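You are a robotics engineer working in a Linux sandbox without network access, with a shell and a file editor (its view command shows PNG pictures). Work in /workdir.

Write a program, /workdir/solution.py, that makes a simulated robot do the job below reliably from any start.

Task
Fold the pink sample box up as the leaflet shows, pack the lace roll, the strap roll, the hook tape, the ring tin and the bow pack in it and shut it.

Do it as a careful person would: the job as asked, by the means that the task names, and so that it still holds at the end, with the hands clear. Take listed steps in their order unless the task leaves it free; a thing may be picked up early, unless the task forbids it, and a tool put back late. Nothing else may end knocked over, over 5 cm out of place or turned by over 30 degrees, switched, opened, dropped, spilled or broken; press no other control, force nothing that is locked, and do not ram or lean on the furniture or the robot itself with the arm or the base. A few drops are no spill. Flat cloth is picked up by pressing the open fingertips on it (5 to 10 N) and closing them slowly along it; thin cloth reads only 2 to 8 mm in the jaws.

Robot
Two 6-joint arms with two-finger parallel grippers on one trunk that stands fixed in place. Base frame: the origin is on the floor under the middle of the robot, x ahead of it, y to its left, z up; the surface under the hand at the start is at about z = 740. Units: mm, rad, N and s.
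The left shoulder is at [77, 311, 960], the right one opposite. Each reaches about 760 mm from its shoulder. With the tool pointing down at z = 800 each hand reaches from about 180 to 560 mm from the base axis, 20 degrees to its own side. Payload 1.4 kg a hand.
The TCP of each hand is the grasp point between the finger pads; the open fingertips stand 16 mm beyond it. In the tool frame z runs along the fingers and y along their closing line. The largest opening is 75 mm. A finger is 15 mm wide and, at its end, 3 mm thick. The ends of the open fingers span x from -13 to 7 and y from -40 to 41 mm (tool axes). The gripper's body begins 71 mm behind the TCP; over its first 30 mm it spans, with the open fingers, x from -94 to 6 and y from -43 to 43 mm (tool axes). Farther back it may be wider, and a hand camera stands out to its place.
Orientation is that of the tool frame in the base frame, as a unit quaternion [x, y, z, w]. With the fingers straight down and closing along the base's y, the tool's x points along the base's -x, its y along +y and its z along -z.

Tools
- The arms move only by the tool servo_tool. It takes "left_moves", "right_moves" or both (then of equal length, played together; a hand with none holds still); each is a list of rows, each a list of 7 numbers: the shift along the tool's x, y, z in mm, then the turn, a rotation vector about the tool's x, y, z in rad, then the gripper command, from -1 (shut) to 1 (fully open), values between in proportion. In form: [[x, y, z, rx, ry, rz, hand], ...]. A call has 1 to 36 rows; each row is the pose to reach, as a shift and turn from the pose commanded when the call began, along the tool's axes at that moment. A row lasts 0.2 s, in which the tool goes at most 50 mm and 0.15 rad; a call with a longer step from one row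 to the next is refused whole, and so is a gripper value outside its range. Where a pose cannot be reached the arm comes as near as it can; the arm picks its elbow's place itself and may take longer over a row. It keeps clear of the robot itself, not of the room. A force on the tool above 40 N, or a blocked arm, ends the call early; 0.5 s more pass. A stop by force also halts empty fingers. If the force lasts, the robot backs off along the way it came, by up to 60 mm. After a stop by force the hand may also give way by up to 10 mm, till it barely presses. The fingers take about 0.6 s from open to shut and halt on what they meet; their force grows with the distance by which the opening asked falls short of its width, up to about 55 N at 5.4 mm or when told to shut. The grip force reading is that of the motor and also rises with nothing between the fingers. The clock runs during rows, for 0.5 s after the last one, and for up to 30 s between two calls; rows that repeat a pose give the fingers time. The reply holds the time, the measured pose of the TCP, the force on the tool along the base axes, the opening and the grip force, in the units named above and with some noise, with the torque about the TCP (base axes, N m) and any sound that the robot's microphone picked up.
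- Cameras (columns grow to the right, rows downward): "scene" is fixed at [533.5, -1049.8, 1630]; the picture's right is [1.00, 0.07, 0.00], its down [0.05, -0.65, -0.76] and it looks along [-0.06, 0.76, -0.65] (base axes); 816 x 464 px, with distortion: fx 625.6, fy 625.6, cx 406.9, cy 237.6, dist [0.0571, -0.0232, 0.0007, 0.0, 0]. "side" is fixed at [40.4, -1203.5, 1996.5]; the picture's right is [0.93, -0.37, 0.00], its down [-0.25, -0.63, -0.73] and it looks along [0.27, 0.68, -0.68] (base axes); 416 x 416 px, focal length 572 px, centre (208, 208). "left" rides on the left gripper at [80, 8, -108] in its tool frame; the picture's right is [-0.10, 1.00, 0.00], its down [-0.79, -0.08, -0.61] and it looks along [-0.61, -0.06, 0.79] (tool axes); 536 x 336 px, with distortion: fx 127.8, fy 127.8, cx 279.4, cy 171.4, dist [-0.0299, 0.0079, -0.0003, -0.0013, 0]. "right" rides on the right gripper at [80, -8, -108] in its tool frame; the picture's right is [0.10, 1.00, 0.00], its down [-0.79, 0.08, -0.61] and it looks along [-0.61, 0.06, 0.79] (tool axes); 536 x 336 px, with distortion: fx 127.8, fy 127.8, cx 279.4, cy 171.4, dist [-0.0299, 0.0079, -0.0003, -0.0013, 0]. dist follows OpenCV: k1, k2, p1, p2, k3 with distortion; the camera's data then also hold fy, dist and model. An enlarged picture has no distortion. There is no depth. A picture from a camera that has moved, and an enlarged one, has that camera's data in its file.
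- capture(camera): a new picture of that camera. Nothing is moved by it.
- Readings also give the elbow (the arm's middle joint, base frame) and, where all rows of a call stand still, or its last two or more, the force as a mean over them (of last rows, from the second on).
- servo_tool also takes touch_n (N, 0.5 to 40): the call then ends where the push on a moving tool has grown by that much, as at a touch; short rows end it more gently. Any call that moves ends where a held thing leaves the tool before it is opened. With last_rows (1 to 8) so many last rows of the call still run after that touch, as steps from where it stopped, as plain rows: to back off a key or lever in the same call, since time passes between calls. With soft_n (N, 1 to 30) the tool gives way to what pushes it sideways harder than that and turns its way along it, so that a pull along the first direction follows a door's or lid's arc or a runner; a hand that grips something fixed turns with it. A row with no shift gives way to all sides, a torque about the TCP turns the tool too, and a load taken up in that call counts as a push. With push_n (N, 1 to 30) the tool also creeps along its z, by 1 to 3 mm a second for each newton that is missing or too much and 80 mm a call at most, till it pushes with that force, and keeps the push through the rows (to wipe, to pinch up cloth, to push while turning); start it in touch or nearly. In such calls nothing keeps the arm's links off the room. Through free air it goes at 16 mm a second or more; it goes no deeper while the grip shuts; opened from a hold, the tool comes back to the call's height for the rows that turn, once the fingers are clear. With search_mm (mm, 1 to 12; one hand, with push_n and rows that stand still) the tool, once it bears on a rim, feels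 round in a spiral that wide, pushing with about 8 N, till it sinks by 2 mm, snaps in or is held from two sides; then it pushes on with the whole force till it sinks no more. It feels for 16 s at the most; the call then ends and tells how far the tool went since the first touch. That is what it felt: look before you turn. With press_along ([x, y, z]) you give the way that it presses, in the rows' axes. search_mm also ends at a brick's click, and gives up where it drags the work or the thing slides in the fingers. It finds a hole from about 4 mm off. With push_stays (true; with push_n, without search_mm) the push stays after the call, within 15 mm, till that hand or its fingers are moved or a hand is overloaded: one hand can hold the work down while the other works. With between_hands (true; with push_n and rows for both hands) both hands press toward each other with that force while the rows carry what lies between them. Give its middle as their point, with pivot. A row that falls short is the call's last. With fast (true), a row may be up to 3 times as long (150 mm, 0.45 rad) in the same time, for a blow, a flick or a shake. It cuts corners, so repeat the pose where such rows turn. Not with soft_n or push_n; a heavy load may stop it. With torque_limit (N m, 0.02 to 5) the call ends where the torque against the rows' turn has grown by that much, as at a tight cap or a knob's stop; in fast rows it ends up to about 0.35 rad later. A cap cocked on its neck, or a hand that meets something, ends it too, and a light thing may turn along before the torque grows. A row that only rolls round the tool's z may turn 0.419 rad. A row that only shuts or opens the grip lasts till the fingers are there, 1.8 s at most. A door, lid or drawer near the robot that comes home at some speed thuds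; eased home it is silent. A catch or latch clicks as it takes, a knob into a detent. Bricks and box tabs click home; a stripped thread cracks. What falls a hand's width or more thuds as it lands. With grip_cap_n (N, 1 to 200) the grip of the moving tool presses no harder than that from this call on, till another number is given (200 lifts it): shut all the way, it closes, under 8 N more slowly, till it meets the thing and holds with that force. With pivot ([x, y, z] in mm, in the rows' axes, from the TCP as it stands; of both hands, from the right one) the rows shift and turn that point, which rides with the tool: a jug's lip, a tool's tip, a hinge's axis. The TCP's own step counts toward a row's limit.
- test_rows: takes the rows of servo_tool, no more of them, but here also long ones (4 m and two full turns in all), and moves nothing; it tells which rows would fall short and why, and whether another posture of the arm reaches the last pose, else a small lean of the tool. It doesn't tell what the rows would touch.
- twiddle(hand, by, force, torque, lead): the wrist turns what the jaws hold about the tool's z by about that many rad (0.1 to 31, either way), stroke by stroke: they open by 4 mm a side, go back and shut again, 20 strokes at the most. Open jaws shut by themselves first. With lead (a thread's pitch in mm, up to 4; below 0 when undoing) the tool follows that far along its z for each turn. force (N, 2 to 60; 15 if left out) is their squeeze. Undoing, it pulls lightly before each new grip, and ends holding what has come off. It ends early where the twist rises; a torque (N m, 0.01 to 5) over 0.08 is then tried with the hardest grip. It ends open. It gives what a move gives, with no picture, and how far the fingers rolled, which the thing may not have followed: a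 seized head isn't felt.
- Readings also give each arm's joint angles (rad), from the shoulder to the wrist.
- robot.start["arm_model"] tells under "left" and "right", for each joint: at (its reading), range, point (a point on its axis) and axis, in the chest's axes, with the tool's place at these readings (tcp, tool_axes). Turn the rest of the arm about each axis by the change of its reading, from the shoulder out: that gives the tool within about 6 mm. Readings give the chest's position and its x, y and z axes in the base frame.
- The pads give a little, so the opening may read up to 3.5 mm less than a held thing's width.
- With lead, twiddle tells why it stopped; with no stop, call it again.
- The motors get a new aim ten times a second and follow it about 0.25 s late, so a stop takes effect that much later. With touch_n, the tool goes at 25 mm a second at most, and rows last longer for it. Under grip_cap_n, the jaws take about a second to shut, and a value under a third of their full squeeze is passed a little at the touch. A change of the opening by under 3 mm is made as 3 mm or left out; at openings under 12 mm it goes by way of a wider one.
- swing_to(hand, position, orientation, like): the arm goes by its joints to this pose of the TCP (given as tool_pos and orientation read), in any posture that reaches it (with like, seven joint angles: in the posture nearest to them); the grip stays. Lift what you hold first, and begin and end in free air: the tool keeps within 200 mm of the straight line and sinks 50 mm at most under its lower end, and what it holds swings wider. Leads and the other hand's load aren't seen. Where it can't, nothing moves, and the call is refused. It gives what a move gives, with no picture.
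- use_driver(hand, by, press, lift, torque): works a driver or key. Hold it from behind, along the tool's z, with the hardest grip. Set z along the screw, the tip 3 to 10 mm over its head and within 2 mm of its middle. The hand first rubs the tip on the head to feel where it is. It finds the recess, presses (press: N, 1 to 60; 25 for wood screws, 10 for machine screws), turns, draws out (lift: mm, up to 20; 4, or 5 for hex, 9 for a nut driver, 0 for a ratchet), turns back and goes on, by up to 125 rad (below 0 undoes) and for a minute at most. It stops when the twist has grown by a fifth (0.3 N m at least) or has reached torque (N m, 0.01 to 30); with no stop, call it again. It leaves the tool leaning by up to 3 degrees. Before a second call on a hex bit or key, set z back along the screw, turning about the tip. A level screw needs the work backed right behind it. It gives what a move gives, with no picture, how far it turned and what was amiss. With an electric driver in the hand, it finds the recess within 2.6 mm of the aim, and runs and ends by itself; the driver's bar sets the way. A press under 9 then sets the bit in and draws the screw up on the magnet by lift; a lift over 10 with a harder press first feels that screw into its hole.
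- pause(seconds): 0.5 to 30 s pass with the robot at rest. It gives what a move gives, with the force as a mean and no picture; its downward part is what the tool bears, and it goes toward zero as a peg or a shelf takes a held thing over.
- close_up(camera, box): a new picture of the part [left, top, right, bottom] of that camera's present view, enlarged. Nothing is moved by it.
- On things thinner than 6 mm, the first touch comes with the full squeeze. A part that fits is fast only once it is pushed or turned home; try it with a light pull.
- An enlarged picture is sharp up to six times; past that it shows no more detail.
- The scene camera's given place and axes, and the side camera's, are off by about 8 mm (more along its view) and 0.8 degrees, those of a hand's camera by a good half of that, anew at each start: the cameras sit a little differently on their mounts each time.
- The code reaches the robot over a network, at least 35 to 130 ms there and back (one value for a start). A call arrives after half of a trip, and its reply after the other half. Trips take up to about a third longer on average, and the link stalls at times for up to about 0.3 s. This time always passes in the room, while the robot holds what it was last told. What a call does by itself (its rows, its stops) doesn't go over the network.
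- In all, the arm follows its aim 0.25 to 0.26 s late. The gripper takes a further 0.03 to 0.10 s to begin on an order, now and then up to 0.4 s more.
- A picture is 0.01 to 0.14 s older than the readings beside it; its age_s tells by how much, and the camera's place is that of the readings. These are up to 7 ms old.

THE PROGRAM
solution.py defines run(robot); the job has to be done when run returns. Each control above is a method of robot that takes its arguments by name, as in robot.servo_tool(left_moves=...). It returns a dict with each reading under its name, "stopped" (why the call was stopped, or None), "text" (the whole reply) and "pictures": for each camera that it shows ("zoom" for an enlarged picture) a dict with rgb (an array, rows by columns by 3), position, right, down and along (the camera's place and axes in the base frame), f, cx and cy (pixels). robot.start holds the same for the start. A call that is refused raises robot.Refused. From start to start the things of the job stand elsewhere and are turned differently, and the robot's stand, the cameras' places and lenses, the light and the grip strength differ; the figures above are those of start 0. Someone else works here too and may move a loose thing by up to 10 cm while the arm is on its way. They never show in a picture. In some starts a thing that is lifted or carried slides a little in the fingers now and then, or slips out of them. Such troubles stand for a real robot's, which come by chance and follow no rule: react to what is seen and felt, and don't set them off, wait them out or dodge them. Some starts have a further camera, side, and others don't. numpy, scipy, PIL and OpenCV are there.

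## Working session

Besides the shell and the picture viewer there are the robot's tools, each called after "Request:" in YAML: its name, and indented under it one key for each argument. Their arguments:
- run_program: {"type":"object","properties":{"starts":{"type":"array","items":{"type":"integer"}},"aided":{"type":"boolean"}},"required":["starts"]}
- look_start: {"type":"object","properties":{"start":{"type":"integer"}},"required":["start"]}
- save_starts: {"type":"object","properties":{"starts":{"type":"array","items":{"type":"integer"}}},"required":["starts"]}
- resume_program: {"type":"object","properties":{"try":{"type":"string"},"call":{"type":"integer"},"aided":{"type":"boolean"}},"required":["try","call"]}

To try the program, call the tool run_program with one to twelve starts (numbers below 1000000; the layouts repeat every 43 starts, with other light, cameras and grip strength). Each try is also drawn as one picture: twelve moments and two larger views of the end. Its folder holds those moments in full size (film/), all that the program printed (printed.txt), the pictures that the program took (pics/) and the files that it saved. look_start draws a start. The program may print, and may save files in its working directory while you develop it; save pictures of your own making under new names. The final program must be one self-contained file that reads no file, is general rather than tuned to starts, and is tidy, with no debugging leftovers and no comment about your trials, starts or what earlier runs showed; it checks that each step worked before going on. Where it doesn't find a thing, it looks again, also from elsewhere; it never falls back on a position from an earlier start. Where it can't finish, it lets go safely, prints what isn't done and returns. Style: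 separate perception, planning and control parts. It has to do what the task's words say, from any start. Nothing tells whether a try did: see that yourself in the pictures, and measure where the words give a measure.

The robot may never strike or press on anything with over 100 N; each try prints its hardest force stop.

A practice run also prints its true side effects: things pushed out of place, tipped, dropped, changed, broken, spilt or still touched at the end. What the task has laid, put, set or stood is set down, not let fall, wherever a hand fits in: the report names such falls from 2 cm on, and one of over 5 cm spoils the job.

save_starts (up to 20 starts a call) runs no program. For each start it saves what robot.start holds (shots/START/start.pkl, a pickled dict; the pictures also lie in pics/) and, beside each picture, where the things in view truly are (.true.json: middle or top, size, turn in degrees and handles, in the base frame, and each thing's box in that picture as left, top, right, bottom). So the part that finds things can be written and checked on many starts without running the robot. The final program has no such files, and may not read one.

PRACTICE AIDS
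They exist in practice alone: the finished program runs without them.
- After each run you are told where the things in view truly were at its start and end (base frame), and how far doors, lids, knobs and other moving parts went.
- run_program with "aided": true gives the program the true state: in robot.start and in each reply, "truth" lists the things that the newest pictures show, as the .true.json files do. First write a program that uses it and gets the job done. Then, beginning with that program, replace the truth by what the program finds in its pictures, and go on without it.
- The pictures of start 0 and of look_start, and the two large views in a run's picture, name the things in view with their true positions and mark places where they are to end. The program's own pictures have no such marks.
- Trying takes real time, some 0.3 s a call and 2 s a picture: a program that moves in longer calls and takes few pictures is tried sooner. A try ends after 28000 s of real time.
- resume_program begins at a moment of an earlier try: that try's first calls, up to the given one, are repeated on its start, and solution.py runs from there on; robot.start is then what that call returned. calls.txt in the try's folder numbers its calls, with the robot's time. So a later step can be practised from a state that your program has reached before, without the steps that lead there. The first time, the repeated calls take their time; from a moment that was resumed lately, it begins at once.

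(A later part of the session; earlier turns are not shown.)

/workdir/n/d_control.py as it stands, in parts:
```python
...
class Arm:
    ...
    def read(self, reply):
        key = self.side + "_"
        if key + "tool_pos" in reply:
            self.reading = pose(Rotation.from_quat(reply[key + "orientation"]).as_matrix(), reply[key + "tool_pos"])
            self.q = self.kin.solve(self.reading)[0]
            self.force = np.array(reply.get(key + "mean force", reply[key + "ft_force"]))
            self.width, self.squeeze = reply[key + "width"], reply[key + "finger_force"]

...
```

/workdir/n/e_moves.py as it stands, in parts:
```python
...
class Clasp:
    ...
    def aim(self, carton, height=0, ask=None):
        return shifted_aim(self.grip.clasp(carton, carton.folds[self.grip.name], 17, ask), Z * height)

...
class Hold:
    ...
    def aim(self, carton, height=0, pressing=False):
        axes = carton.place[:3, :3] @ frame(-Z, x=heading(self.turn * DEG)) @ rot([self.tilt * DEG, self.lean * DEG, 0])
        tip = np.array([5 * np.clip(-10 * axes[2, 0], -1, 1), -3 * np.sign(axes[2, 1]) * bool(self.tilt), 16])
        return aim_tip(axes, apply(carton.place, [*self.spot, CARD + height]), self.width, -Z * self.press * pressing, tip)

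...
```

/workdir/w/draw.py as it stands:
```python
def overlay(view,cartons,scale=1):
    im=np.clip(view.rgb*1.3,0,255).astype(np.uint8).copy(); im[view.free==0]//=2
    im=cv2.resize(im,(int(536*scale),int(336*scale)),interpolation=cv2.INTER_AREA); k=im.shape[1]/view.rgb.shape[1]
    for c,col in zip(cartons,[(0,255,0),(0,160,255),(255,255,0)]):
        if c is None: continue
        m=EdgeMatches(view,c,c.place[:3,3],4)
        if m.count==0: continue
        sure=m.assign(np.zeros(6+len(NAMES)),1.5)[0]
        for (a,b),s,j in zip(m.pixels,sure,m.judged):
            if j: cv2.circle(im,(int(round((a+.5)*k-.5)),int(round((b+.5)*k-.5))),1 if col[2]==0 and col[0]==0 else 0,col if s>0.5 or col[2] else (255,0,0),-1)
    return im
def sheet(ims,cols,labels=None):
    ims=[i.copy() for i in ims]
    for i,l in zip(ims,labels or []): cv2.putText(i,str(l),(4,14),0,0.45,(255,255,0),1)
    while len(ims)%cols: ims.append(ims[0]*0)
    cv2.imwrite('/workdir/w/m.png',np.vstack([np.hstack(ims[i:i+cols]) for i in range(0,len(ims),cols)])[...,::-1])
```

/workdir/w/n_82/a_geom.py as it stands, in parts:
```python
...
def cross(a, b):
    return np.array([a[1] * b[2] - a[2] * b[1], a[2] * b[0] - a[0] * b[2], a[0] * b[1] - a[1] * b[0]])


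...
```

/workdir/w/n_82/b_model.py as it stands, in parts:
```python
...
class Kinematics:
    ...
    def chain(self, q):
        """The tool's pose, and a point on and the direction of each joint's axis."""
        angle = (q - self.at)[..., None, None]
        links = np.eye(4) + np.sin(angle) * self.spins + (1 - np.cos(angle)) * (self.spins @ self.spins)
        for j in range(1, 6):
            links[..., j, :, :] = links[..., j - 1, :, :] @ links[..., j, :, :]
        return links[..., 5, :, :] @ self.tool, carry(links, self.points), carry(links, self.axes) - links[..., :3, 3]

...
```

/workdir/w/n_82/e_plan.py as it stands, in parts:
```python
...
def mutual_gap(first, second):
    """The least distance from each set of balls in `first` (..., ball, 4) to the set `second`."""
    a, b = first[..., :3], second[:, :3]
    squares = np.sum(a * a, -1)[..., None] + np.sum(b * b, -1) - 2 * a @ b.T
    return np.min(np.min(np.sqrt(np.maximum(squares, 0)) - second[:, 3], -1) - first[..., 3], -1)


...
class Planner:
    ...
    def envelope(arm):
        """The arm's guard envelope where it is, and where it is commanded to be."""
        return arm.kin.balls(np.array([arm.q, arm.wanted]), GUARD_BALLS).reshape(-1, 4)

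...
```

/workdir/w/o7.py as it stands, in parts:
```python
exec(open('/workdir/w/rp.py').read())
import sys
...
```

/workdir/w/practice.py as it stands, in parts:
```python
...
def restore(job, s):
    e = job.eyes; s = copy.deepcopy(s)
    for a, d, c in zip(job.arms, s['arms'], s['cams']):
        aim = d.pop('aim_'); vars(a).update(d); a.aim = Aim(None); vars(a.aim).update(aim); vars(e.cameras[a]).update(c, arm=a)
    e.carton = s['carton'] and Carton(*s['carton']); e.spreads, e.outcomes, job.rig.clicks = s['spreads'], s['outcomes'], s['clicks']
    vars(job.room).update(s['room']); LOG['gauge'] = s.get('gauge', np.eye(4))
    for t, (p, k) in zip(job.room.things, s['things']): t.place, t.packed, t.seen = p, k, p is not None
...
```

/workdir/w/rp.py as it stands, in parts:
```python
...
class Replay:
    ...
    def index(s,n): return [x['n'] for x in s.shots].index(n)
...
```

Request:
run_program:
  starts: [2,8,9,10,11,12,13,14]
  aided: true

```text
start 2: the program ran to its end; ended at 1666 s after 805 calls; force stops 0; side effects: none; picture: runs/086_start2/film.png
truly, at the start (base frame, mm): pink sample box middle [387.0, -8.0, 741.0], turned 43.0 degrees; lace roll middle [476.0, 331.0, 752.0], turned 38.0 degrees; pink sample box inside top [386.0, -7.0, 743.0], turned 43.0 degrees; strap roll middle [269.0, 362.0, 749.0], turned 61.0 degrees; hook tape middle [451.0, -411.0, 754.0], turned 102.0 degrees; ring tin middle [478.0, -262.0, 750.0], turned -73.0 degrees; bow pack middle [353.0, -288.0, 751.0], turned -63.0 degrees; pink sample box back wall middle [316.0, 68.0, 741.0], turned to -0.0 degrees (shut 90.0, open 0.0); pink sample box lid middle [249.0, 141.0, 741.0], turned to -0.0 degrees (shut 90.0, open 0.0); pink sample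 box right back ear middle [407.0, 152.0, 741.0], turned to 0.0 degrees (shut 90.0, open 0.0); pink sample box right lid wing middle [331.0, 221.0, 741.0], turned to 0.0 degrees (shut 90.0, open 0.0); pink sample box left back ear middle [225.0, -16.0, 741.0], turned to 0.0 degrees (shut 90.0, open 0.0); pink sample box left lid wing middle [163.0, 66.0, 741.0], turned to 0.0 degrees (shut 90.0, open 0.0); pink sample box lid flap middle [184.0, 211.0, 741.0], turned to 0.0 degrees (shut 90.0, open 0.0); pink sample box right side middle [478.0, 76.0, 741.0], turned to 0.0 degrees (shut 90.0, open 0.0); pink sample box left side middle [296.0, -92.0, 741.0], turned to 0.0 degrees (shut 90.0, open 0.0)
truly, at the end (base frame, mm): pink sample box middle [350.0, -44.0, 742.0], turned -1.0 degrees; lace roll middle [459.0, 475.0, 752.0], turned 38.0 degrees; pink sample box inside top [350.0, -43.0, 743.0], turned -1.0 degrees; strap roll middle [269.0, 362.0, 749.0], turned 61.0 degrees; hook tape middle [451.0, -411.0, 754.0], turned 102.0 degrees; ring tin middle [478.0, -262.0, 750.0], turned -73.0 degrees; bow pack middle [353.0, -288.0, 751.0], turned -63.0 degrees; pink sample box inner wall middle [348.0, -190.0, 769.0], turned to 4.4 degrees (shut 90.0, open 0.0); pink sample box left front ear middle [274.0, -126.0, 766.0], turned to 80.6 degrees (shut 90.0, open 0.0); pink sample box wall top middle [348.0, -173.0, 750.0], turned to 38.5 degrees (shut 90.0, open 0.0); pink sample box lid flap middle [355.0, 253.0, 742.0], turned to 0.0 degrees (shut 90.0, open 0.0); pink sample box lid middle [353.0, 159.0, 741.0], turned to 0.0 degrees (shut 90.0, open 0.0); pink sample box left lid wing middle [239.0, 163.0, 742.0], turned to 0.1 degrees (shut 90.0, open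 0.0); pink sample box front wall middle [349.0, -149.0, 744.0], turned to 7.3 degrees (shut 90.0, open 0.0); pink sample box right front ear middle [425.0, -133.0, 767.0], turned to 71.9 degrees (shut 90.0, open 0.0); pink sample box left back ear middle [273.0, 36.0, 766.0], turned to 86.7 degrees (shut 90.0, open 0.0)
truly, parts that move: pink sample box back wall turns from 90 (shut) to 0 (open) degrees: -0 at the start, -0.5 to 0.4 on the way, -0 at the end; pink sample box lid turns from 90 (shut) to 0 (open) degrees: -0 at the start, -0.2 to 0.1 on the way, 0 at the end; pink sample box right back ear turns from 90 (shut) to 0 (open) degrees: 0 at the start, -30.6 to 153.6 on the way, 88.3 at the end; pink sample box right lid wing turns from 90 (shut) to 0 (open) degrees: 0 at the start, 0 to 0.1 on the way, 0.1 at the end; pink sample box left back ear turns from 90 (shut) to 0 (open) degrees: 0 at the start, -22.2 to 153.6 on the way, 86.7 at the end; pink sample box left lid wing turns from 90 (shut) to 0 (open) degrees: 0 at the start, 0 to 0.1 on the way, 0.1 at the end; pink sample box lid flap turns from 90 (shut) to 0 (open) degrees: 0 at the start, 0 to 0 on the way, 0 at the end; pink sample box right side turns from 90 (shut) to 0 (open) degrees: 0 at the start, 0 to 149 on the way, 84.5 at the end
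locking the front wall: the wall has got away; trying again
locking the front wall: the wall has got away; trying again
locking the front wall: the wall has got away; trying again
locking the front wall: the wall has got away; trying again
locking the front wall: the wall has got away; trying again
locking the front wall: the wall has got away; trying again
805/1665s FAILED locking the front wall Trouble('it does not stay as it should')

start 8: the program ran to its end; ended at 2122 s after 1196 calls; force stops 0; side effects: none; picture: runs/086_start8/film.png
truly, at the start (base frame, mm): pink sample box middle [437.0, 170.0, 741.0], turned 17.0 degrees; lace roll middle [688.0, 434.0, 752.0], turned 0.0 degrees; pink sample box inside top [436.0, 172.0, 743.0], turned 17.0 degrees; strap roll middle [524.0, 506.0, 749.0], turned -83.0 degrees; hook tape middle [338.0, -212.0, 754.0], turned -118.0 degrees; ring tin middle [365.0, -137.0, 750.0], turned -81.0 degrees; bow pack middle [412.0, -317.0, 751.0], turned -5.0 degrees; pink sample box left back ear middle [288.0, 232.0, 741.0], turned to 0.0 degrees (shut 90.0, open 0.0); pink sample box left side middle [318.0, 133.0, 741.0], turned to 0.0 degrees (shut 90.0, open 0.0); pink sample box back wall middle [406.0, 270.0, 741.0], turned to -0.0 degrees (shut 90.0, open 0.0); pink sample box left front ear middle [350.0, 31.0, 741.0], turned to -0.0 degrees (shut 90.0, open 0.0); pink sample box left lid wing middle [266.0, 333.0, 741.0], turned to 0.0 degrees (shut 90.0, open 0.0); pink sample box lid middle [376.0, 364.0, 741.0], turned to -0.0 degrees (shut 90.0, open 0.0); pink sample box front wall middle [468.0, 71.0, 741.0], turned to -0.0 degrees (shut 90.0, open 0.0); pink sample box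 right back ear middle [524.0, 306.0, 741.0], turned to 0.0 degrees (shut 90.0, open 0.0); pink sample box wall top middle [476.0, 46.0, 741.0], turned to -0.0 degrees (shut 90.0, open 0.0)
truly, at the end (base frame, mm): pink sample box middle [359.0, 4.0, 742.0], turned -21.0 degrees; lace roll middle [688.0, 434.0, 752.0], turned 0.0 degrees; pink sample box inside top [360.0, 6.0, 743.0], turned -21.0 degrees; strap roll middle [524.0, 506.0, 749.0], turned -83.0 degrees; hook tape middle [318.0, -331.0, 754.0], turned -137.0 degrees; ring tin middle [378.0, -392.0, 750.0], turned -144.0 degrees; bow pack middle [412.0, -317.0, 751.0], turned -5.0 degrees; pink sample box lid flap middle [464.0, 283.0, 742.0], turned to 0.1 degrees (shut 90.0, open 0.0); pink sample box left lid wing middle [325.0, 238.0, 742.0], turned to 0.1 degrees (shut 90.0, open 0.0); pink sample box lid middle [431.0, 195.0, 742.0], turned to -0.0 degrees (shut 90.0, open 0.0); pink sample box right front ear middle [402.0, -100.0, 767.0], turned to 81.0 degrees (shut 90.0, open 0.0); pink sample box wall top middle [320.0, -99.0, 779.0], turned to 42.1 degrees (shut 90.0, open 0.0); pink sample box inner wall middle [328.0, -80.0, 791.0], turned to 64.8 degrees (shut 90.0, open 0.0); pink sample box left back ear middle [314.0, 108.0, 767.0], turned to 83.7 degrees (shut 90.0, open 0.0); pink sample box back wall middle [396.0, 102.0, 742.0], turned to 0.0 degrees (shut 90.0, open 0.0); pink sample box front wall middle [325.0, -86.0, 759.0], turned to 49.8 degrees (shut 90.0, open 0.0)
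truly, parts that move: pink sample box left back ear turns from 90 (shut) to 0 (open) degrees: 0 at the start, -12.6 to 152.7 on the way, 83.7 at the end; pink sample box left side turns from 90 (shut) to 0 (open) degrees: 0 at the start, 0 to 141.9 on the way, 82.6 at the end; pink sample box back wall turns from 90 (shut) to 0 (open) degrees: -0 at the start, -0.5 to 0.1 on the way, 0 at the end; pink sample box left front ear turns from 90 (shut) to 0 (open) degrees: -0 at the start, -12.3 to 142.4 on the way, 81 at the end; pink sample box left lid wing turns from 90 (shut) to 0 (open) degrees: 0 at the start, 0 to 1.5 on the way, 0.1 at the end; pink sample box lid turns from 90 (shut) to 0 (open) degrees: -0 at the start, -0.1 to 0.2 on the way, -0 at the end; pink sample box front wall turns from 90 (shut) to 0 (open) degrees: -0 at the start, -0.2 to 91.6 on the way, 49.8 at the end; pink sample box right back ear turns from 90 (shut) to 0 (open) degrees: 0 at the start, -12.7 to 153.8 on the way, 85.7 at the end
locking the front wall: the hands cannot get at it; trying again
locking the front wall: the wall has got away; trying again
locking the front wall: the wall has got away; trying again
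locking the front wall: the wall has got away; trying again
folding in the right front ear: the hands cannot get at it; trying again
folding in the right front ear: the hands cannot get at it; trying again
folding in the right front ear: the hands cannot get at it; trying again
folding in the right front ear: the hands cannot get at it; trying again
folding in the right front ear: the hands cannot get at it; trying again
1196/2121s FAILED folding in the right front ear Trouble('it does not stay as it should')

start 9: the program ran to its end; ended at 2103 s after 1176 calls; force stops 0; side effects: none; picture: runs/086_start9/film.png
truly, at the start (base frame, mm): pink sample box middle [405.0, -26.0, 741.0], turned -157.0 degrees; lace roll middle [533.0, 262.0, 752.0], turned 152.0 degrees; pink sample box inside top [406.0, -28.0, 743.0], turned -157.0 degrees; strap roll middle [636.0, 362.0, 749.0], turned 23.0 degrees; hook tape middle [326.0, -462.0, 754.0], turned 70.0 degrees; ring tin middle [567.0, -388.0, 750.0], turned -132.0 degrees; bow pack middle [338.0, -356.0, 751.0], turned -26.0 degrees; pink sample box right lid wing middle [381.0, -261.0, 741.0], turned to 0.0 degrees (shut 90.0, open 0.0); pink sample box right back ear middle [332.0, -170.0, 741.0], turned to 0.0 degrees (shut 90.0, open 0.0); pink sample box right side middle [291.0, -75.0, 741.0], turned to 0.0 degrees (shut 90.0, open 0.0); pink sample box lid middle [485.0, -213.0, 741.0], turned to 0.0 degrees (shut 90.0, open 0.0); pink sample box back wall middle [446.0, -122.0, 741.0], turned to -0.0 degrees (shut 90.0, open 0.0); pink sample box lid flap middle [522.0, -300.0, 741.0], turned to 0.0 degrees (shut 90.0, open 0.0); pink sample box inner wall middle [344.0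, 117.0, 741.0], turned to 0.0 degrees (shut 90.0, open 0.0); pink sample box right front ear middle [249.0, 23.0, 741.0], turned to -0.0 degrees (shut 90.0, open 0.0); pink sample box left lid wing middle [591.0, -171.0, 741.0], turned to 0.0 degrees (shut 90.0, open 0.0)
truly, at the end (base frame, mm): pink sample box middle [435.0, 50.0, 741.0], turned 151.0 degrees; lace roll middle [402.0, 107.0, 755.0], turned -179.0 degrees; pink sample box inside top [434.0, 49.0, 743.0], turned 151.0 degrees; strap roll middle [497.0, 53.0, 752.0], turned 151.0 degrees; hook tape middle [467.0, -7.0, 757.0], turned -40.0 degrees; ring tin middle [441.0, 35.0, 753.0], turned -63.0 degrees; bow pack middle [372.0, 46.0, 754.0], turned -29.0 degrees; pink sample box right front ear middle [409.0, 155.0, 764.0], turned to 89.6 degrees (shut 90.0, open 0.0); pink sample box right side middle [346.0, 100.0, 764.0], turned to 89.3 degrees (shut 90.0, open 0.0); pink sample box right lid wing middle [347.0, 94.0, 768.0], turned to 87.5 degrees (shut 90.0, open 0.0); pink sample box wall top middle [473.0, 119.0, 787.0], turned to 81.3 degrees (shut 90.0, open 0.0); pink sample box front wall middle [475.0, 122.0, 764.0], turned to 89.4 degrees (shut 90.0, open 0.0); pink sample box inner wall middle [471.0, 116.0, 765.0], turned to 97.7 degrees (shut 90.0, open 0.0); pink sample box lid flap middle [469.0, 112.0, 766.0], turned to 86.0 degrees (shut 90.0, open 0.0); moulded cup middle [542.0, 746.0, 1000.0], turned 180.0 degrees
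truly, parts that move: pink sample box right lid wing turns from 90 (shut) to 0 (open) degrees: 0 at the start, 0 to 153.3 on the way, 87.5 at the end; pink sample box right back ear turns from 90 (shut) to 0 (open) degrees: 0 at the start, -20.8 to 153.5 on the way, 89.4 at the end; pink sample box right side turns from 90 (shut) to 0 (open) degrees: 0 at the start, 0 to 145.3 on the way, 89.3 at the end; pink sample box lid turns from 90 (shut) to 0 (open) degrees: 0 at the start, -0.7 to 93.6 on the way, 93.6 at the end; pink sample box back wall turns from 90 (shut) to 0 (open) degrees: -0 at the start, -1.4 to 90.6 on the way, 87.3 at the end; pink sample box lid flap turns from 90 (shut) to 0 (open) degrees: 0 at the start, 0 to 108.6 on the way, 86 at the end; pink sample box inner wall turns from 90 (shut) to 0 (open) degrees: 0 at the start, -1 to 109.7 on the way, 97.7 at the end; pink sample box right front ear turns from 90 (shut) to 0 (open) degrees: -0 at the start, -20.4 to 142.4 on the way, 89.6 at the end
packing the strap roll: the strap roll is not where it should be; trying again
1176/2103s FINISHED

start 10: the program ran to its end; ended at 1756 s after 956 calls; force stops 0; side effects: none; picture: runs/086_start10/film.png
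truly, at the start (base frame, mm): pink sample box middle [397.0, 146.0, 741.0], turned -166.0 degrees; lace roll middle [369.0, 567.0, 752.0], turned 21.0 degrees; pink sample box inside top [398.0, 144.0, 743.0], turned -166.0 degrees; strap roll middle [462.0, 459.0, 749.0], turned 66.0 degrees; hook tape middle [284.0, -179.0, 754.0], turned 161.0 degrees; ring tin middle [297.0, -259.0, 750.0], turned 88.0 degrees; bow pack middle [410.0, -240.0, 751.0], turned 135.0 degrees; pink sample box right back ear middle [303.0, 15.0, 741.0], turned to 0.0 degrees (shut 90.0, open 0.0); pink sample box right lid wing middle [337.0, -82.0, 741.0], turned to 0.0 degrees (shut 90.0, open 0.0); pink sample box right side middle [277.0, 116.0, 741.0], turned to 0.0 degrees (shut 90.0, open 0.0); pink sample box back wall middle [423.0, 45.0, 741.0], turned to -0.0 degrees (shut 90.0, open 0.0); pink sample box right front ear middle [251.0, 219.0, 741.0], turned to -0.0 degrees (shut 90.0, open 0.0); pink sample box wall top middle [365.0, 272.0, 741.0], turned to -0.0 degrees (shut 90.0, open 0.0); pink sample box front wall middle [372.0, 247.0, 741.0], turned to -0.0 degrees (shut 90.0, open 0.0); pink sample box inner wall middle [359.0, 297.0, 741.0], turned to 0.0 degrees (shut 90.0, open 0.0); pink sample box lid middle [447.0, -51.0, 741.0], turned to 0.0 degrees (shut 90.0, open 0.0)
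truly, at the end (base frame, mm): pink sample box middle [474.0, 21.0, 741.0], turned 172.0 degrees; lace roll middle [424.0, 59.0, 755.0], turned 34.0 degrees; pink sample box inside top [473.0, 19.0, 743.0], turned 172.0 degrees; strap roll middle [523.0, -24.0, 752.0], turned 78.0 degrees; hook tape middle [532.0, 48.0, 757.0], turned -47.0 degrees; ring tin middle [474.0, 20.0, 753.0], turned 161.0 degrees; bow pack middle [414.0, -5.0, 754.0], turned 173.0 degrees; pink sample box right front ear middle [412.0, 109.0, 764.0], turned to 89.6 degrees (shut 90.0, open 0.0); pink sample box wall top middle [485.0, 99.0, 787.0], turned to 81.3 degrees (shut 90.0, open 0.0); pink sample box right back ear middle [387.0, -46.0, 764.0], turned to 89.3 degrees (shut 90.0, open 0.0)
truly, parts that move: pink sample box right back ear turns from 90 (shut) to 0 (open) degrees: 0 at the start, -19 to 153.9 on the way, 89.3 at the end; pink sample box right lid wing turns from 90 (shut) to 0 (open) degrees: 0 at the start, 0 to 158.8 on the way, 88.8 at the end; pink sample box right side turns from 90 (shut) to 0 (open) degrees: 0 at the start, 0 to 144.6 on the way, 89.3 at the end; pink sample box back wall turns from 90 (shut) to 0 (open) degrees: -0 at the start, -0.7 to 90.6 on the way, 87.2 at the end; pink sample box right front ear turns from 90 (shut) to 0 (open) degrees: -0 at the start, -18.6 to 142 on the way, 89.6 at the end; pink sample box wall top turns from 90 (shut) to 0 (open) degrees: -0 at the start, -0 to 97.6 on the way, 81.3 at the end; pink sample box front wall turns from 90 (shut) to 0 (open) degrees: -0 at the start, -0.5 to 91.5 on the way, 89.4 at the end; pink sample box inner wall turns from 90 (shut) to 0 (open) degrees: 0 at the start, 0 to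 108.8 on the way, 97.7 at the end
956/1755s FINISHED

start 11: the program ran to its end; ended at 2142 s after 1168 calls; force stops 1, the hardest at 40 N; side effects: none; picture: runs/086_start11/film.png
truly, at the start (base frame, mm): pink sample box middle [338.0, 135.0, 741.0], turned -157.0 degrees; lace roll middle [359.0, 393.0, 752.0], turned 138.0 degrees; pink sample box inside top [338.0, 133.0, 743.0], turned -157.0 degrees; strap roll middle [222.0, 348.0, 749.0], turned 66.0 degrees; hook tape middle [214.0, -195.0, 754.0], turned 145.0 degrees; ring tin middle [267.0, -364.0, 750.0], turned -92.0 degrees; bow pack middle [305.0, -243.0, 751.0], turned 149.0 degrees; pink sample box right lid wing middle [315.0, -100.0, 741.0], turned to 0.0 degrees (shut 90.0, open 0.0); pink sample box front wall middle [296.0, 231.0, 741.0], turned to -0.0 degrees (shut 90.0, open 0.0); pink sample box right back ear middle [265.0, -9.0, 741.0], turned to 0.0 degrees (shut 90.0, open 0.0); pink sample box lid middle [418.0, -52.0, 741.0], turned to 0.0 degrees (shut 90.0, open 0.0); pink sample box wall top middle [286.0, 254.0, 741.0], turned to -0.0 degrees (shut 90.0, open 0.0); pink sample box lid flap middle [456.0, -138.0, 741.0], turned to 0.0 degrees (shut 90.0, open 0.0); pink sample box right side middle [224.0, 86.0, 741.0], turned to 0.0 degrees (shut 90.0, open 0.0); pink sample box right front ear middle [181.0, 184.0, 741.0], turned to -0.0 degrees (shut 90.0, open 0.0); pink sample box inner wall middle [276.0, 278.0, 741.0], turned to 0.0 degrees (shut 90.0, open 0.0)
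truly, at the end (base frame, mm): pink sample box middle [434.0, -1.0, 741.0], turned 169.0 degrees; lace roll middle [491.0, 20.0, 755.0], turned 86.0 degrees; pink sample box inside top [434.0, -2.0, 743.0], turned 169.0 degrees; strap roll middle [476.0, -46.0, 752.0], turned -127.0 degrees; hook tape middle [382.0, 40.0, 757.0], turned 74.0 degrees; ring tin middle [435.0, 24.0, 753.0], turned 116.0 degrees; bow pack middle [377.0, -24.0, 754.0], turned 169.0 degrees; pink sample box right front ear middle [377.0, 90.0, 764.0], turned to 89.6 degrees (shut 90.0, open 0.0); pink sample box right back ear middle [345.0, -64.0, 764.0], turned to 89.5 degrees (shut 90.0, open 0.0); pink sample box back wall middle [419.0, -82.0, 764.0], turned to 87.3 degrees (shut 90.0, open 0.0); pink sample box wall top middle [449.0, 76.0, 787.0], turned to 84.5 degrees (shut 90.0, open 0.0); pink sample box front wall middle [450.0, 80.0, 764.0], turned to 89.4 degrees (shut 90.0, open 0.0); pink sample box inner wall middle [448.0, 73.0, 765.0], turned to 94.5 degrees (shut 90.0, open 0.0); pink sample box lid flap middle [447.0, 68.0, 766.0], turned to 86.1 degrees (shut 90.0, open 0.0)
truly, parts that move: pink sample box right lid wing turns from 90 (shut) to 0 (open) degrees: 0 at the start, 0 to 156.9 on the way, 88.6 at the end; pink sample box front wall turns from 90 (shut) to 0 (open) degrees: -0 at the start, -0.6 to 91.6 on the way, 89.4 at the end; pink sample box right back ear turns from 90 (shut) to 0 (open) degrees: 0 at the start, -12.3 to 153.6 on the way, 89.5 at the end; pink sample box lid turns from 90 (shut) to 0 (open) degrees: 0 at the start, -1 to 93.5 on the way, 93.5 at the end; pink sample box wall top turns from 90 (shut) to 0 (open) degrees: -0 at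 the start, -0.2 to 97.7 on the way, 84.5 at the end; pink sample box lid flap turns from 90 (shut) to 0 (open) degrees: 0 at the start, 0 to 111 on the way, 86.1 at the end; pink sample box right side turns from 90 (shut) to 0 (open) degrees: 0 at the start, 0 to 140.3 on the way, 88.9 at the end; pink sample box right front ear turns from 90 (shut) to 0 (open) degrees: -0 at the start, -12.3 to 143.4 on the way, 89.6 at the end
bending up the left side: a move fell short: stopped in row 1 (left hand): the force on the tool passed its limit at 40 N (the readings are from after the stop); the commanded pose is now the measured one; trying again
bending up the left lid wing: a move fell short: stopped in row 9 (right hand): the arm was blocked (hand on something outside); the commanded pose is now the measured one; trying again
1168/2142s FINISHED

start 12: the program ran to its end; ended at 2173 s after 1236 calls; force stops 1, the hardest at 40 N; side effects: none; picture: runs/086_start12/film.png
truly, at the start (base frame, mm): pink sample box middle [427.0, 128.0, 741.0], turned -175.0 degrees; lace roll middle [335.0, 485.0, 752.0], turned 19.0 degrees; pink sample box inside top [427.0, 126.0, 743.0], turned -175.0 degrees; strap roll middle [416.0, 361.0, 749.0], turned 48.0 degrees; hook tape middle [372.0, -323.0, 754.0], turned 112.0 degrees; ring tin middle [302.0, -202.0, 750.0], turned 17.0 degrees; bow pack middle [538.0, -235.0, 751.0], turned -171.0 degrees; pink sample box right lid wing middle [331.0, -87.0, 741.0], turned to 0.0 degrees (shut 90.0, open 0.0); pink sample box right back ear middle [313.0, 14.0, 741.0], turned to 0.0 degrees (shut 90.0, open 0.0); pink sample box lid middle [444.0, -75.0, 741.0], turned to 0.0 degrees (shut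 90.0, open 0.0); pink sample box lid flap middle [452.0, -169.0, 741.0], turned to 0.0 degrees (shut 90.0, open 0.0); pink sample box back wall middle [436.0, 24.0, 741.0], turned to -0.0 degrees (shut 90.0, open 0.0); pink sample box right side middle [304.0, 117.0, 741.0], turned to 0.0 degrees (shut 90.0, open 0.0); pink sample box right front ear middle [295.0, 224.0, 741.0], turned to -0.0 degrees (shut 90.0, open 0.0); pink sample box front wall middle [419.0, 232.0, 741.0], turned to -0.0 degrees (shut 90.0, open 0.0); pink sample box wall top middle [416.0, 258.0, 741.0], turned to -0.0 degrees (shut 90.0, open 0.0)
truly, at the end (base frame, mm): pink sample box middle [454.0, 26.0, 741.0], turned 172.0 degrees; lace roll middle [400.0, 65.0, 755.0], turned 31.0 degrees; pink sample box inside top [454.0, 24.0, 743.0], turned 172.0 degrees; strap roll middle [503.0, -16.0, 752.0], turned 60.0 degrees; hook tape middle [511.0, 51.0, 757.0], turned -135.0 degrees; ring tin middle [454.0, 49.0, 753.0], turned 26.0 degrees; bow pack middle [397.0, -2.0, 754.0], turned 172.0 degrees; pink sample box right front ear middle [392.0, 113.0, 764.0], turned to 89.6 degrees (shut 90.0, open 0.0); pink sample box wall top middle [465.0, 104.0, 787.0], turned to 82.9 degrees (shut 90.0, open 0.0); pink sample box right back ear middle [368.0, -41.0, 764.0], turned to 91.4 degrees (shut 90.0, open 0.0)
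truly, parts that move: pink sample box right lid wing turns from 90 (shut) to 0 (open) degrees: 0 at the start, 0 to 153.1 on the way, 87.6 at the end; pink sample box right back ear turns from 90 (shut) to 0 (open) degrees: 0 at the start, -19.9 to 151.4 on the way, 91.4 at the end; pink sample box lid turns from 90 (shut) to 0 (open) degrees: 0 at the start, -0.8 to 93.7 on the way, 93.7 at the end; pink sample box lid flap turns from 90 (shut) to 0 (open) degrees: 0 at the start, 0 to 129 on the way, 86.3 at the end; pink sample box back wall turns from 90 (shut) to 0 (open) degrees: -0 at the start, -1.8 to 90.6 on the way, 88.6 at the end; pink sample box right side turns from 90 (shut) to 0 (open) degrees: 0 at the start, 0 to 143.2 on the way, 89.5 at the end; pink sample box right front ear turns from 90 (shut) to 0 (open) degrees: -0 at the start, -20 to 142.4 on the way, 89.6 at the end; pink sample box front wall turns from 90 (shut) to 0 (open) degrees: -0 at the start, -0 to 91.6 on the way, 89.4 at the end
creasing the left side: a move fell short: stopped in row 3 (left hand): the force on the tool passed its limit at 40 N (the readings are from after the stop); the commanded pose is now the measured one; trying again
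standing the back wall up: a move fell short: stopped in row 10 (left hand): the arm was blocked; the commanded pose is now the measured one; trying again
1236/2172s FINISHED

start 13: the program ran to its end; ended at 2453 s after 1274 calls; force stops 0; side effects: none; picture: runs/086_start13/film.png
truly, at the start (base frame, mm): pink sample box middle [443.0, 67.0, 741.0], turned 146.0 degrees; lace roll middle [530.0, 325.0, 752.0], turned 146.0 degrees; pink sample box inside top [443.0, 66.0, 743.0], turned 146.0 degrees; strap roll middle [476.0, 478.0, 749.0], turned 161.0 degrees; hook tape middle [483.0, -189.0, 754.0], turned 142.0 degrees; ring tin middle [447.0, -298.0, 750.0], turned -97.0 degrees; bow pack middle [603.0, -146.0, 751.0], turned -76.0 degrees; pink sample box right side middle [341.0, 137.0, 741.0], turned to 0.0 degrees (shut 90.0, open 0.0); pink sample box right back ear middle [283.0, 51.0, 741.0], turned to 0.0 degrees (shut 90.0, open 0.0); pink sample box right front ear middle [401.0, 225.0, 741.0], turned to -0.0 degrees (shut 90.0, open 0.0); pink sample box back wall middle [385.0, -19.0, 741.0], turned to -0.0 degrees (shut 90.0, open 0.0); pink sample box right lid wing middle [233.0, -39.0, 741.0], turned to 0.0 degrees (shut 90.0, open 0.0); pink sample box front wall middle [502.0, 153.0, 741.0], turned to -0.0 degrees (shut 90.0, open 0.0); pink sample box wall top middle [517.0, 174.0, 741.0], turned to -0.0 degrees (shut 90.0, open 0.0); pink sample box inner wall middle [531.0, 195.0, 741.0], turned to 0.0 degrees (shut 90.0, open 0.0); pink sample box lid middle [329.0, -101.0, 741.0], turned to -0.0 degrees (shut 90.0, open 0.0)
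truly, at the end (base frame, mm): pink sample box middle [393.0, 134.0, 741.0], turned -180.0 degrees; lace roll middle [332.0, 164.0, 755.0], turned -153.0 degrees; pink sample box inside top [393.0, 133.0, 743.0], turned -180.0 degrees; strap roll middle [446.0, 98.0, 752.0], turned -38.0 degrees; hook tape middle [449.0, 167.0, 757.0], turned -43.0 degrees; ring tin middle [391.0, 133.0, 753.0], turned 22.0 degrees; bow pack middle [335.0, 96.0, 754.0], turned -179.0 degrees; pink sample box right front ear middle [319.0, 212.0, 764.0], turned to 89.6 degrees (shut 90.0, open 0.0); pink sample box wall top middle [392.0, 213.0, 787.0], turned to 89.4 degrees (shut 90.0, open 0.0); pink sample box front wall middle [392.0, 216.0, 764.0], turned to 89.3 degrees (shut 90.0, open 0.0); pink sample box inner wall middle [392.0, 209.0, 765.0], turned to 89.7 degrees (shut 90.0, open 0.0); pink sample box lid flap middle [393.0, 205.0, 765.0], turned to 85.7 degrees (shut 90.0, open 0.0); pink sample box right side middle [291.0, 133.0, 764.0], turned to 89.4 degrees (shut 90.0, open 0.0); pink sample box right lid wing middle [296.0, 129.0, 767.0], turned to 87.8 degrees (shut 90.0, open 0.0); pink sample box left front ear middle [466.0, 213.0, 764.0], turned to 89.6 degrees (shut 90.0, open 0.0); pink sample box lid middle [393.0, 127.0, 785.0], turned to 94.0 degrees (shut 90.0, open 0.0)
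truly, parts that move: pink sample box right side turns from 90 (shut) to 0 (open) degrees: 0 at the start, 0 to 148.4 on the way, 89.4 at the end; pink sample box right back ear turns from 90 (shut) to 0 (open) degrees: 0 at the start, -28.1 to 145.6 on the way, 90 at the end; pink sample box right front ear turns from 90 (shut) to 0 (open) degrees: -0 at the start, -27.9 to 142.6 on the way, 89.6 at the end; pink sample box back wall turns from 90 (shut) to 0 (open) degrees: -0 at the start, -0.8 to 90.6 on the way, 87.4 at the end; pink sample box right lid wing turns from 90 (shut) to 0 (open) degrees: 0 at the start, 0 to 155.7 on the way, 87.8 at the end; pink sample box front wall turns from 90 (shut) to 0 (open) degrees: -0 at the start, -0.4 to 91.4 on the way, 89.3 at the end; pink sample box wall top turns from 90 (shut) to 0 (open) degrees: -0 at the start, -0.1 to 97.7 on the way, 89.4 at the end; pink sample box inner wall turns from 90 (shut) to 0 (open) degrees: 0 at the start, -0.4 to 108.9 on the way, 89.7 at the end
folding in the right back ear: the fingers have missed the card; trying again
folding in the right back ear: the fingers have missed the card; trying again
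folding in the right back ear: the fingers have missed the card; trying again
packing the hook tape: the hook tape is not where it should be; trying again
1274/2452s FINISHED

start 14: the program ran to its end; ended at 1991 s after 1086 calls; force stops 2, the hardest at 85 N; side effects: none; picture: runs/086_start14/film.png
truly, at the start (base frame, mm): pink sample box middle [489.0, 62.0, 741.0], turned 21.0 degrees; lace roll middle [586.0, 453.0, 752.0], turned 6.0 degrees; pink sample box inside top [488.0, 63.0, 743.0], turned 21.0 degrees; strap roll middle [463.0, 572.0, 749.0], turned 61.0 degrees; hook tape middle [352.0, -157.0, 754.0], turned -81.0 degrees; ring tin middle [493.0, -230.0, 750.0], turned -30.0 degrees; bow pack middle [620.0, -156.0, 751.0], turned -136.0 degrees; pink sample box lid flap middle [382.0, 340.0, 741.0], turned to 0.0 degrees (shut 90.0, open 0.0); pink sample box lid middle [416.0, 252.0, 741.0], turned to -0.0 degrees (shut 90.0, open 0.0); pink sample box left lid wing middle [308.0, 214.0, 741.0], turned to 0.0 degrees (shut 90.0, open 0.0); pink sample box right lid wing middle [522.0, 295.0, 741.0], turned to 0.0 degrees (shut 90.0, open 0.0); pink sample box left front ear middle [411.0, -82.0, 741.0], turned to -0.0 degrees (shut 90.0, open 0.0)
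truly, at the end (base frame, mm): pink sample box middle [459.0, -36.0, 741.0], turned 22.0 degrees; lace roll middle [417.0, -89.0, 755.0], turned 168.0 degrees; pink sample box inside top [458.0, -35.0, 743.0], turned 22.0 degrees; strap roll middle [393.0, -25.0, 752.0], turned 163.0 degrees; hook tape middle [519.0, -46.0, 757.0], turned 141.0 degrees; ring tin middle [466.0, -60.0, 753.0], turned 72.0 degrees; bow pack middle [494.0, 15.0, 754.0], turned -158.0 degrees; pink sample box left front ear middle [420.0, -136.0, 764.0], turned to 89.6 degrees (shut 90.0, open 0.0); pink sample box left side middle [364.0, -74.0, 764.0], turned to 89.2 degrees (shut 90.0, open 0.0); pink sample box left lid wing middle [367.0, -68.0, 768.0], turned to 88.9 degrees (shut 90.0, open 0.0); pink sample box wall top middle [488.0, -109.0, 787.0], turned to 85.3 degrees (shut 90.0, open 0.0); pink sample box front wall middle [489.0, -112.0, 764.0], turned to 89.4 degrees (shut 90.0, open 0.0); pink sample box inner wall middle [486.0, -106.0, 765.0], turned to 93.8 degrees (shut 90.0, open 0.0); pink sample box lid flap middle [485.0, -102.0, 767.0], turned to 86.5 degrees (shut 90.0, open 0.0)
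truly, parts that move: pink sample box lid flap turns from 90 (shut) to 0 (open) degrees: 0 at the start, 0 to 113.6 on the way, 86.5 at the end; pink sample box lid turns from 90 (shut) to 0 (open) degrees: -0 at the start, -0.7 to 93.1 on the way, 93.1 at the end; pink sample box left lid wing turns from 90 (shut) to 0 (open) degrees: 0 at the start, 0 to 159.9 on the way, 88.9 at the end; pink sample box right lid wing turns from 90 (shut) to 0 (open) degrees: 0 at the start, 0 to 158.9 on the way, 89.1 at the end; pink sample box left front ear turns from 90 (shut) to 0 (open) degrees: -0 at the start, -27.7 to 142.1 on the way, 89.6 at the end; pink sample box left back ear turns from 90 (shut) to 0 (open) degrees: 0 at the start, -27.8 to 153.2 on the way, 89.8 at the end; pink sample box back wall turns from 90 (shut) to 0 (open) degrees: -0 at the start, -2 to 90.6 on the way, 87.5 at the end; pink sample box right back ear turns from 90 (shut) to 0 (open) degrees: 0 at the start, -34.3 to 149.5 on the way, 90 at the end
bending up the right side: a move fell short: stopped in row 1 (left hand): the force on the tool passed its limit at 40 N (the readings are from after the stop); the commanded pose is now the measured one; trying again
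folding in the right front ear: a move fell short: stopped in row 30 (left hand): the force on the tool passed its limit at 85 N (the readings are from after the stop); the commanded pose is now the measured one; trying again
1086/1990s FINISHED
```

```bash
cd /workdir; python3 w/lg.py 86 2 380 810 | cut -c1-330 | head -50
```

```text
##### 086_start2
. {rbe=82}
399 >> fold_ear Roll(l right back ear 1 L0 first=81.68490969813722) Hold(r L24 (-40, -150) T120 t0) cost 0.2.. {rbe=89}
426 >> raise_panel (r wall top -1 L0 A0) 20 100 cost 0.2. {wt=9} d3s16p100 65.0/16 54.0/5 =10; {wt=15} d2s18p100 64.7/11 52.9/4 =16; {wt=18 !rfe:+12} d2s19p100 64.1/17 43.7/18 43.7/16 =19; {wt=20 !rfe:+12} d2s19p100 63.8/17 42.8/17 42.6/16 =22; {rfe=71}
481 best_place from cost 3: stay [] 55s
481 >> lock_front RollOver(r front wall -1 L8 A-20) Hold(l L12 (0, 35) T240 t0) cost 3.. {wt=44 !fw:-5,wt:+5}
506 TROUBLE the wall has got away
506 502 l tip [ 58. 21. 268.] aim [ 59. 19. 270.] F [-8. 1. -5.] ask 60 w 59.9/0
506 503 l tip [-233. 344. 271.] aim [-232. 345. 270.] F [2. 1. 2.] ask 75 w 75/0
506 504 l tip [-235. 346. 214.] aim [-232. 345. 214.] F [ 1. 0. -0.] ask 75 w 75/0 {fw=5} { !wt:+5} { !wt:+6} { !wt:+6}
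534 things lace [ 0.3 -1.4] 0.73; strap [-1. -2.3] 0.89; hook [1.6 2.7] 0.74; ring [4.2 1.4] 0.66; bow [2.6 0.4] 1 0.89
534 best_place from cost 2.9: stay [] 44s
534 >> lock_front RollOver(r front wall -1 L-16 A0) Hold(l L12 (-20, 35) T240 t0) cost 3 { !wt:+6} { !wt:+5}.
558 TROUBLE the wall has got away
558 554 l tip [ 15. 22. 267.] aim [ 19. 21. 268.] F [-9. 1. -4.] ask 60 w 59.9/0
558 555 l tip [-232. 344. 272.] aim [-230. 344. 271.] F [1. 0. 1.] ask 75 w 75/0
558 556 l tip [-232. 345. 217.] aim [-230. 345. 215.] F [1. 0. 1.] ask 75 w 75/0.. { !wt:+5} { !wt:+5}
586 things lace [ 0.3 -1.4] 0.74; strap [-1. -2.3] 0.89; hook [0.6 4.7] 0.74; ring [4.7 1.9] 0.65; bow [2.4 1.3] 1 0.88
586 best_place from cost 2.8: (array([350., -40.]), 0) [] 42s
586 >> draw Clasp(r right side -1 L-10 A30) cost 0.1 { !wt:+5} { !wt:+5}
600 >> lock_front RollOver(r front wall -1 L0 A0) Hold(l L12 (0, 35) T240 t0) cost 2.8 { !wt:+5}. { !iw:-5}
624 TROUBLE the wall has got away
624 620 l tip [ 6. 23. 271.] aim [ 7. 23. 271.] F [-6. 4. -5.] ask 60 w 59.9/0
624 621 l tip [-98. 458. 272.] aim [-97. 458. 271.] F [1. 2. 1.] ask 75 w 75/0
624 622 l tip [-98. 459. 216.] aim [-96. 458. 215.] F [0. 0. 1.] ask 75 w 75/0. {fw=8 wt=41 !iw:-6} { !iw:-6} { !iw:-6}
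652 things lace [1.3 0.6] 0.74; strap [-1. -2.3] 0.89; hook [0.6 4.7] 0.72; ring [5.2 2.4] 0.66; bow [3.3 0.1] 1 0.89
652 best_place from cost 2.5: stay [] 43s
652 >> lock_front RollOver(r front wall -1 L0 A0) Hold(l L12 (0, 35) T240 t0) cost 2.6. { !iw:-5} { !iw:-5}
675 TROUBLE the wall has got away
675 671 l tip [ 4. 23. 271.] aim [ 5. 21. 271.] F [-4. 2. -2.] ask 60 w 59.9/0
675 672 l tip [-99. 460. 271.] aim [-97. 458. 271.] F [1. 1. 1.] ask 75 w 75/0
675 673 l tip [-99. 460. 216.] aim [-97. 458. 215.] F [1. 0. 1.] ask 75 w 75/0. { !iw:-6} { !iw:-7} { !iw:-6}
703 things lace [ 0.3 -1.4] 0.73; strap [-1. -2.3] 0.89; hook [1.6 3.7] 0.73; ring [4.7 0.9] 0.66; bow [ 3.1 -0.1] 1 0.90
703 best_place from cost 2.5: stay [] 32s
703 >> lock_front RollOver(r front wall -1 L0 A0) Hold(l L12 (0, 35) T240 t0) cost 2.8. { !iw:-6} { !iw:-6}
725 TROUBLE the wall has got away
725 721 l tip [ 5. 21. 267.] aim [ 6. 21. 271.] F [-5. 3. -4.] ask 60 w 59.9/0
725 722 l tip [-98. 459. 272.] aim [-96. 458. 271.] F [1. 2. 2.] ask 75 w 75/0
725 723 l tip [-97. 460. 216.] aim [-96. 458. 215.] F [0. 0. 1.] ask 75 w 75/0. { !iw:-6} { !iw:-7} { !iw:-7}
753 things lace [ 1.3 -0.4] 0.73; strap [-2. -5.3] 0.88; hook [0.6 3.7] 0.74; ring [4.2 0.4] 0.66; bow [ 2.9 -0.2] 1 0.89
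753 best_place from cost 2.4: stay [] 33s
753 >> lock_front RollOver(r front wall -1 L0 A0) Hold(l L12 (0, 35) T240 t0) cost 2.5. { !iw:-6} {fw=5}
777 TROUBLE the wall has got away
777 773 l tip [ 6. 24. 270.] aim [ 6. 22. 271.] F [-6. 4. -4.] ask 60 w 59.9/0
777 774 l tip [-98. 457. 272.] aim [-96. 458. 271.] F [3. 2. 4.] ask 75 w 75/0
777 775 l tip [-97. 460. 216.] aim [-96. 458. 215.] F [ 1. -1. 1.] ask 75 w 75/0. {fw=9 !iw:-6} { !iw:-6} { !iw:-6}
805 things lace [ 1.3 -1.4] 0.73; strap [-1. -2.3] 0.89; hook [-0.4 2.7] 0.74; ring [4.7 1.9] 0.67; bow [2.8 0.6] 1 0.89
805 FAILED locking the front wall Trouble('it does not stay as it should')
```

```bash
cd /workdir && grep -n -B8 -A8 "85 N" runs/086_start14/log.txt | cut -c1-200 | head -40
```

```text
90-355/625s >> fold_ear Roll(r name=left front ear side=-1 lean=0 first=10) Hold(l lean=0 spot=(-40, 240) turn=240 tilt=0) cost 0.3
91-358/633s  see l  1.01/112/0.00 (390 -38 1) rbe=-10 | err [-0.   0.8  0.3] 0.6  0.1s
92-363/641s  see r  0.91/92/0.01 (390 -38 0)  | err [0.4 1.1 0.5] 0.1  0.5s
93-380/675s  see r  1.00/249/0.01 (388 -37 0) rfe=-10 lfe=82 | err [-0.9  2.2  0.2] 0.2  0.8s
94-380/675s == state: folding in the right front ear
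95-380/675s >> fold_ear Roll(r name=right front ear side=1 lean=0 first=0) Hold(l lean=0 spot=(-40, 160) turn=240 tilt=0) cost 0.0
96-385/686s  see l  1.00/130/0.00 (387 -40 0)  | err [-1.3 -0.7 -0.3] 0.1  0.1s
97-390/695s  see r  0.97/170/0.01 (388 -39 0)  | err [-0.9 -0.5  0.3] 0.2  0.1s
98:397/711s NOTE ['stopped in row 30 (left hand): the force on the tool passed its limit at 85 N (the readings are from after the stop); the commanded pose is now the measured one']
99:397/711s TROUBLE a move fell short: stopped in row 30 (left hand): the force on the tool passed its limit at 85 N (th
100-397/711s        395 r tip [ 100. -117.   25.] aim [ 100. -118.   25.] F [ 3.  1. -1.] ask 44 w 44.1/0
101-397/711s        396 r tip [ 101. -116.   28.] aim [ 100. -118.   25.] F [ 1. -0. -0.] ask 0 w 2.3/22
102-397/711s        397 r tip [ 73. -49.  29.] aim [ 73. -49.  29.] F [3. 0. 1.] ask 0 w 2.7/16
103-413/733s  see l  1.01/229/0.00 (397 -19 -1) rs=82 rfe=76 | err [-0.8 -1.   1.4] 0.1 ls:+2 0.9s
104-417/744s  see r  1.01/263/0.00 (398 -17 -1)  | err [0.3 0.7 0.5] 0.2 rs:-2 0.6s
105-428/757s  see l  1.00/215/0.01 (397 -18 0)  | err [-0.9 -0.3  0. ] 0.5  0.1s
106-428/757s  see r  0.99/236/0.02 (396 -19 -1)  | err [-1.8 -1.3  0.1] 0.0  0.1s
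107-428/757s  things lace [2.  1.9] 0.47; strap [ 0.4 -2.7] 0.74; hook [0.  0.8] 0.88; ring [ 2.5 -3.1] 0.50; bow [0.6 0.6] -2 0.77
```

```bash
cd /workdir; cat > w/o8.py <<'EOF'
exec(open('/workdir/w/rp.py').read())
np.set_printoptions(precision=2,suppress=True)
R=Replay(86,14)
for n in (385,390,413):
    x=R.shots[R.index(n)]; restore(R.job,x['state'])
    for a in R.job.arms:
        T,points,axes=a.kin.chain(a.q); J=np.vstack([np.cross(axes,T[:3,3]-points).T/1000,axes.T])
        print(n,a.side,'q',a.q,'tool',T[:3,3].round(),'sv',np.linalg.svd(J)[1][-1].round(3),'force',a.aim.force)
    l,r=R.job.arms; print('gap',mutual_gap(Planner.envelope(l)[None],Planner.envelope(r)))
EOF
OMP_NUM_THREADS=1 python3 w/o8.py; ls runs/086_start14/film; sed -n '390,402p' runs/086_start14/calls.txt
```

```text
385 left q [0.45 0.39 1.93 0.79 1.62 1.48] tool [355. 119. 841.] sv 0.151 force [0. 0. 0.]
385 right q [-0.53 -0.21  2.03  1.08  1.47 -0.53] tool [ 261. -425.  971.] sv 0.156 force [0. 0. 0.]
gap [370.37]
390 left q [0.45 0.58 2.03 0.51 1.63 1.48] tool [351. 120. 757.] sv 0.156 force [ -0.  -0. -12.]
390 right q [ 0.42  0.85  1.17  1.02  1.6  -1.18] tool [ 509. -150.  840.] sv 0.091 force [0. 0. 0.]
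gap [117.07]
413 left q [0.98 0.52 1.53 1.1  2.31 1.26] tool [340.  28. 905.] sv 0.114 force [0. 0. 0.]
413 right q [-0.53 -0.22  2.04  1.08  1.46 -0.54] tool [ 261. -423.  972.] sv 0.155 force [0. 0. 0.]
gap [229.24]
00_0s.png
01_52s.png
02_103s.png
03_187s.png
04_297s.png
05_455s.png
06_682s.png
07_839s.png
08_1035s.png
09_1343s.png
10_1684s.png
11_1991s.png
390 695.6 s close_up
391 696.8 s servo_tool
392 698.0 s servo_tool
393 699.2 s servo_tool
394 700.6 s servo_tool
395 701.6 s servo_tool
396 705.2 s servo_tool
397 711.8 s servo_tool
398 713.2 s servo_tool
399 714.2 s servo_tool
400 715.6 s servo_tool
401 717.0 s servo_tool
402 717.8 s servo_tool
```

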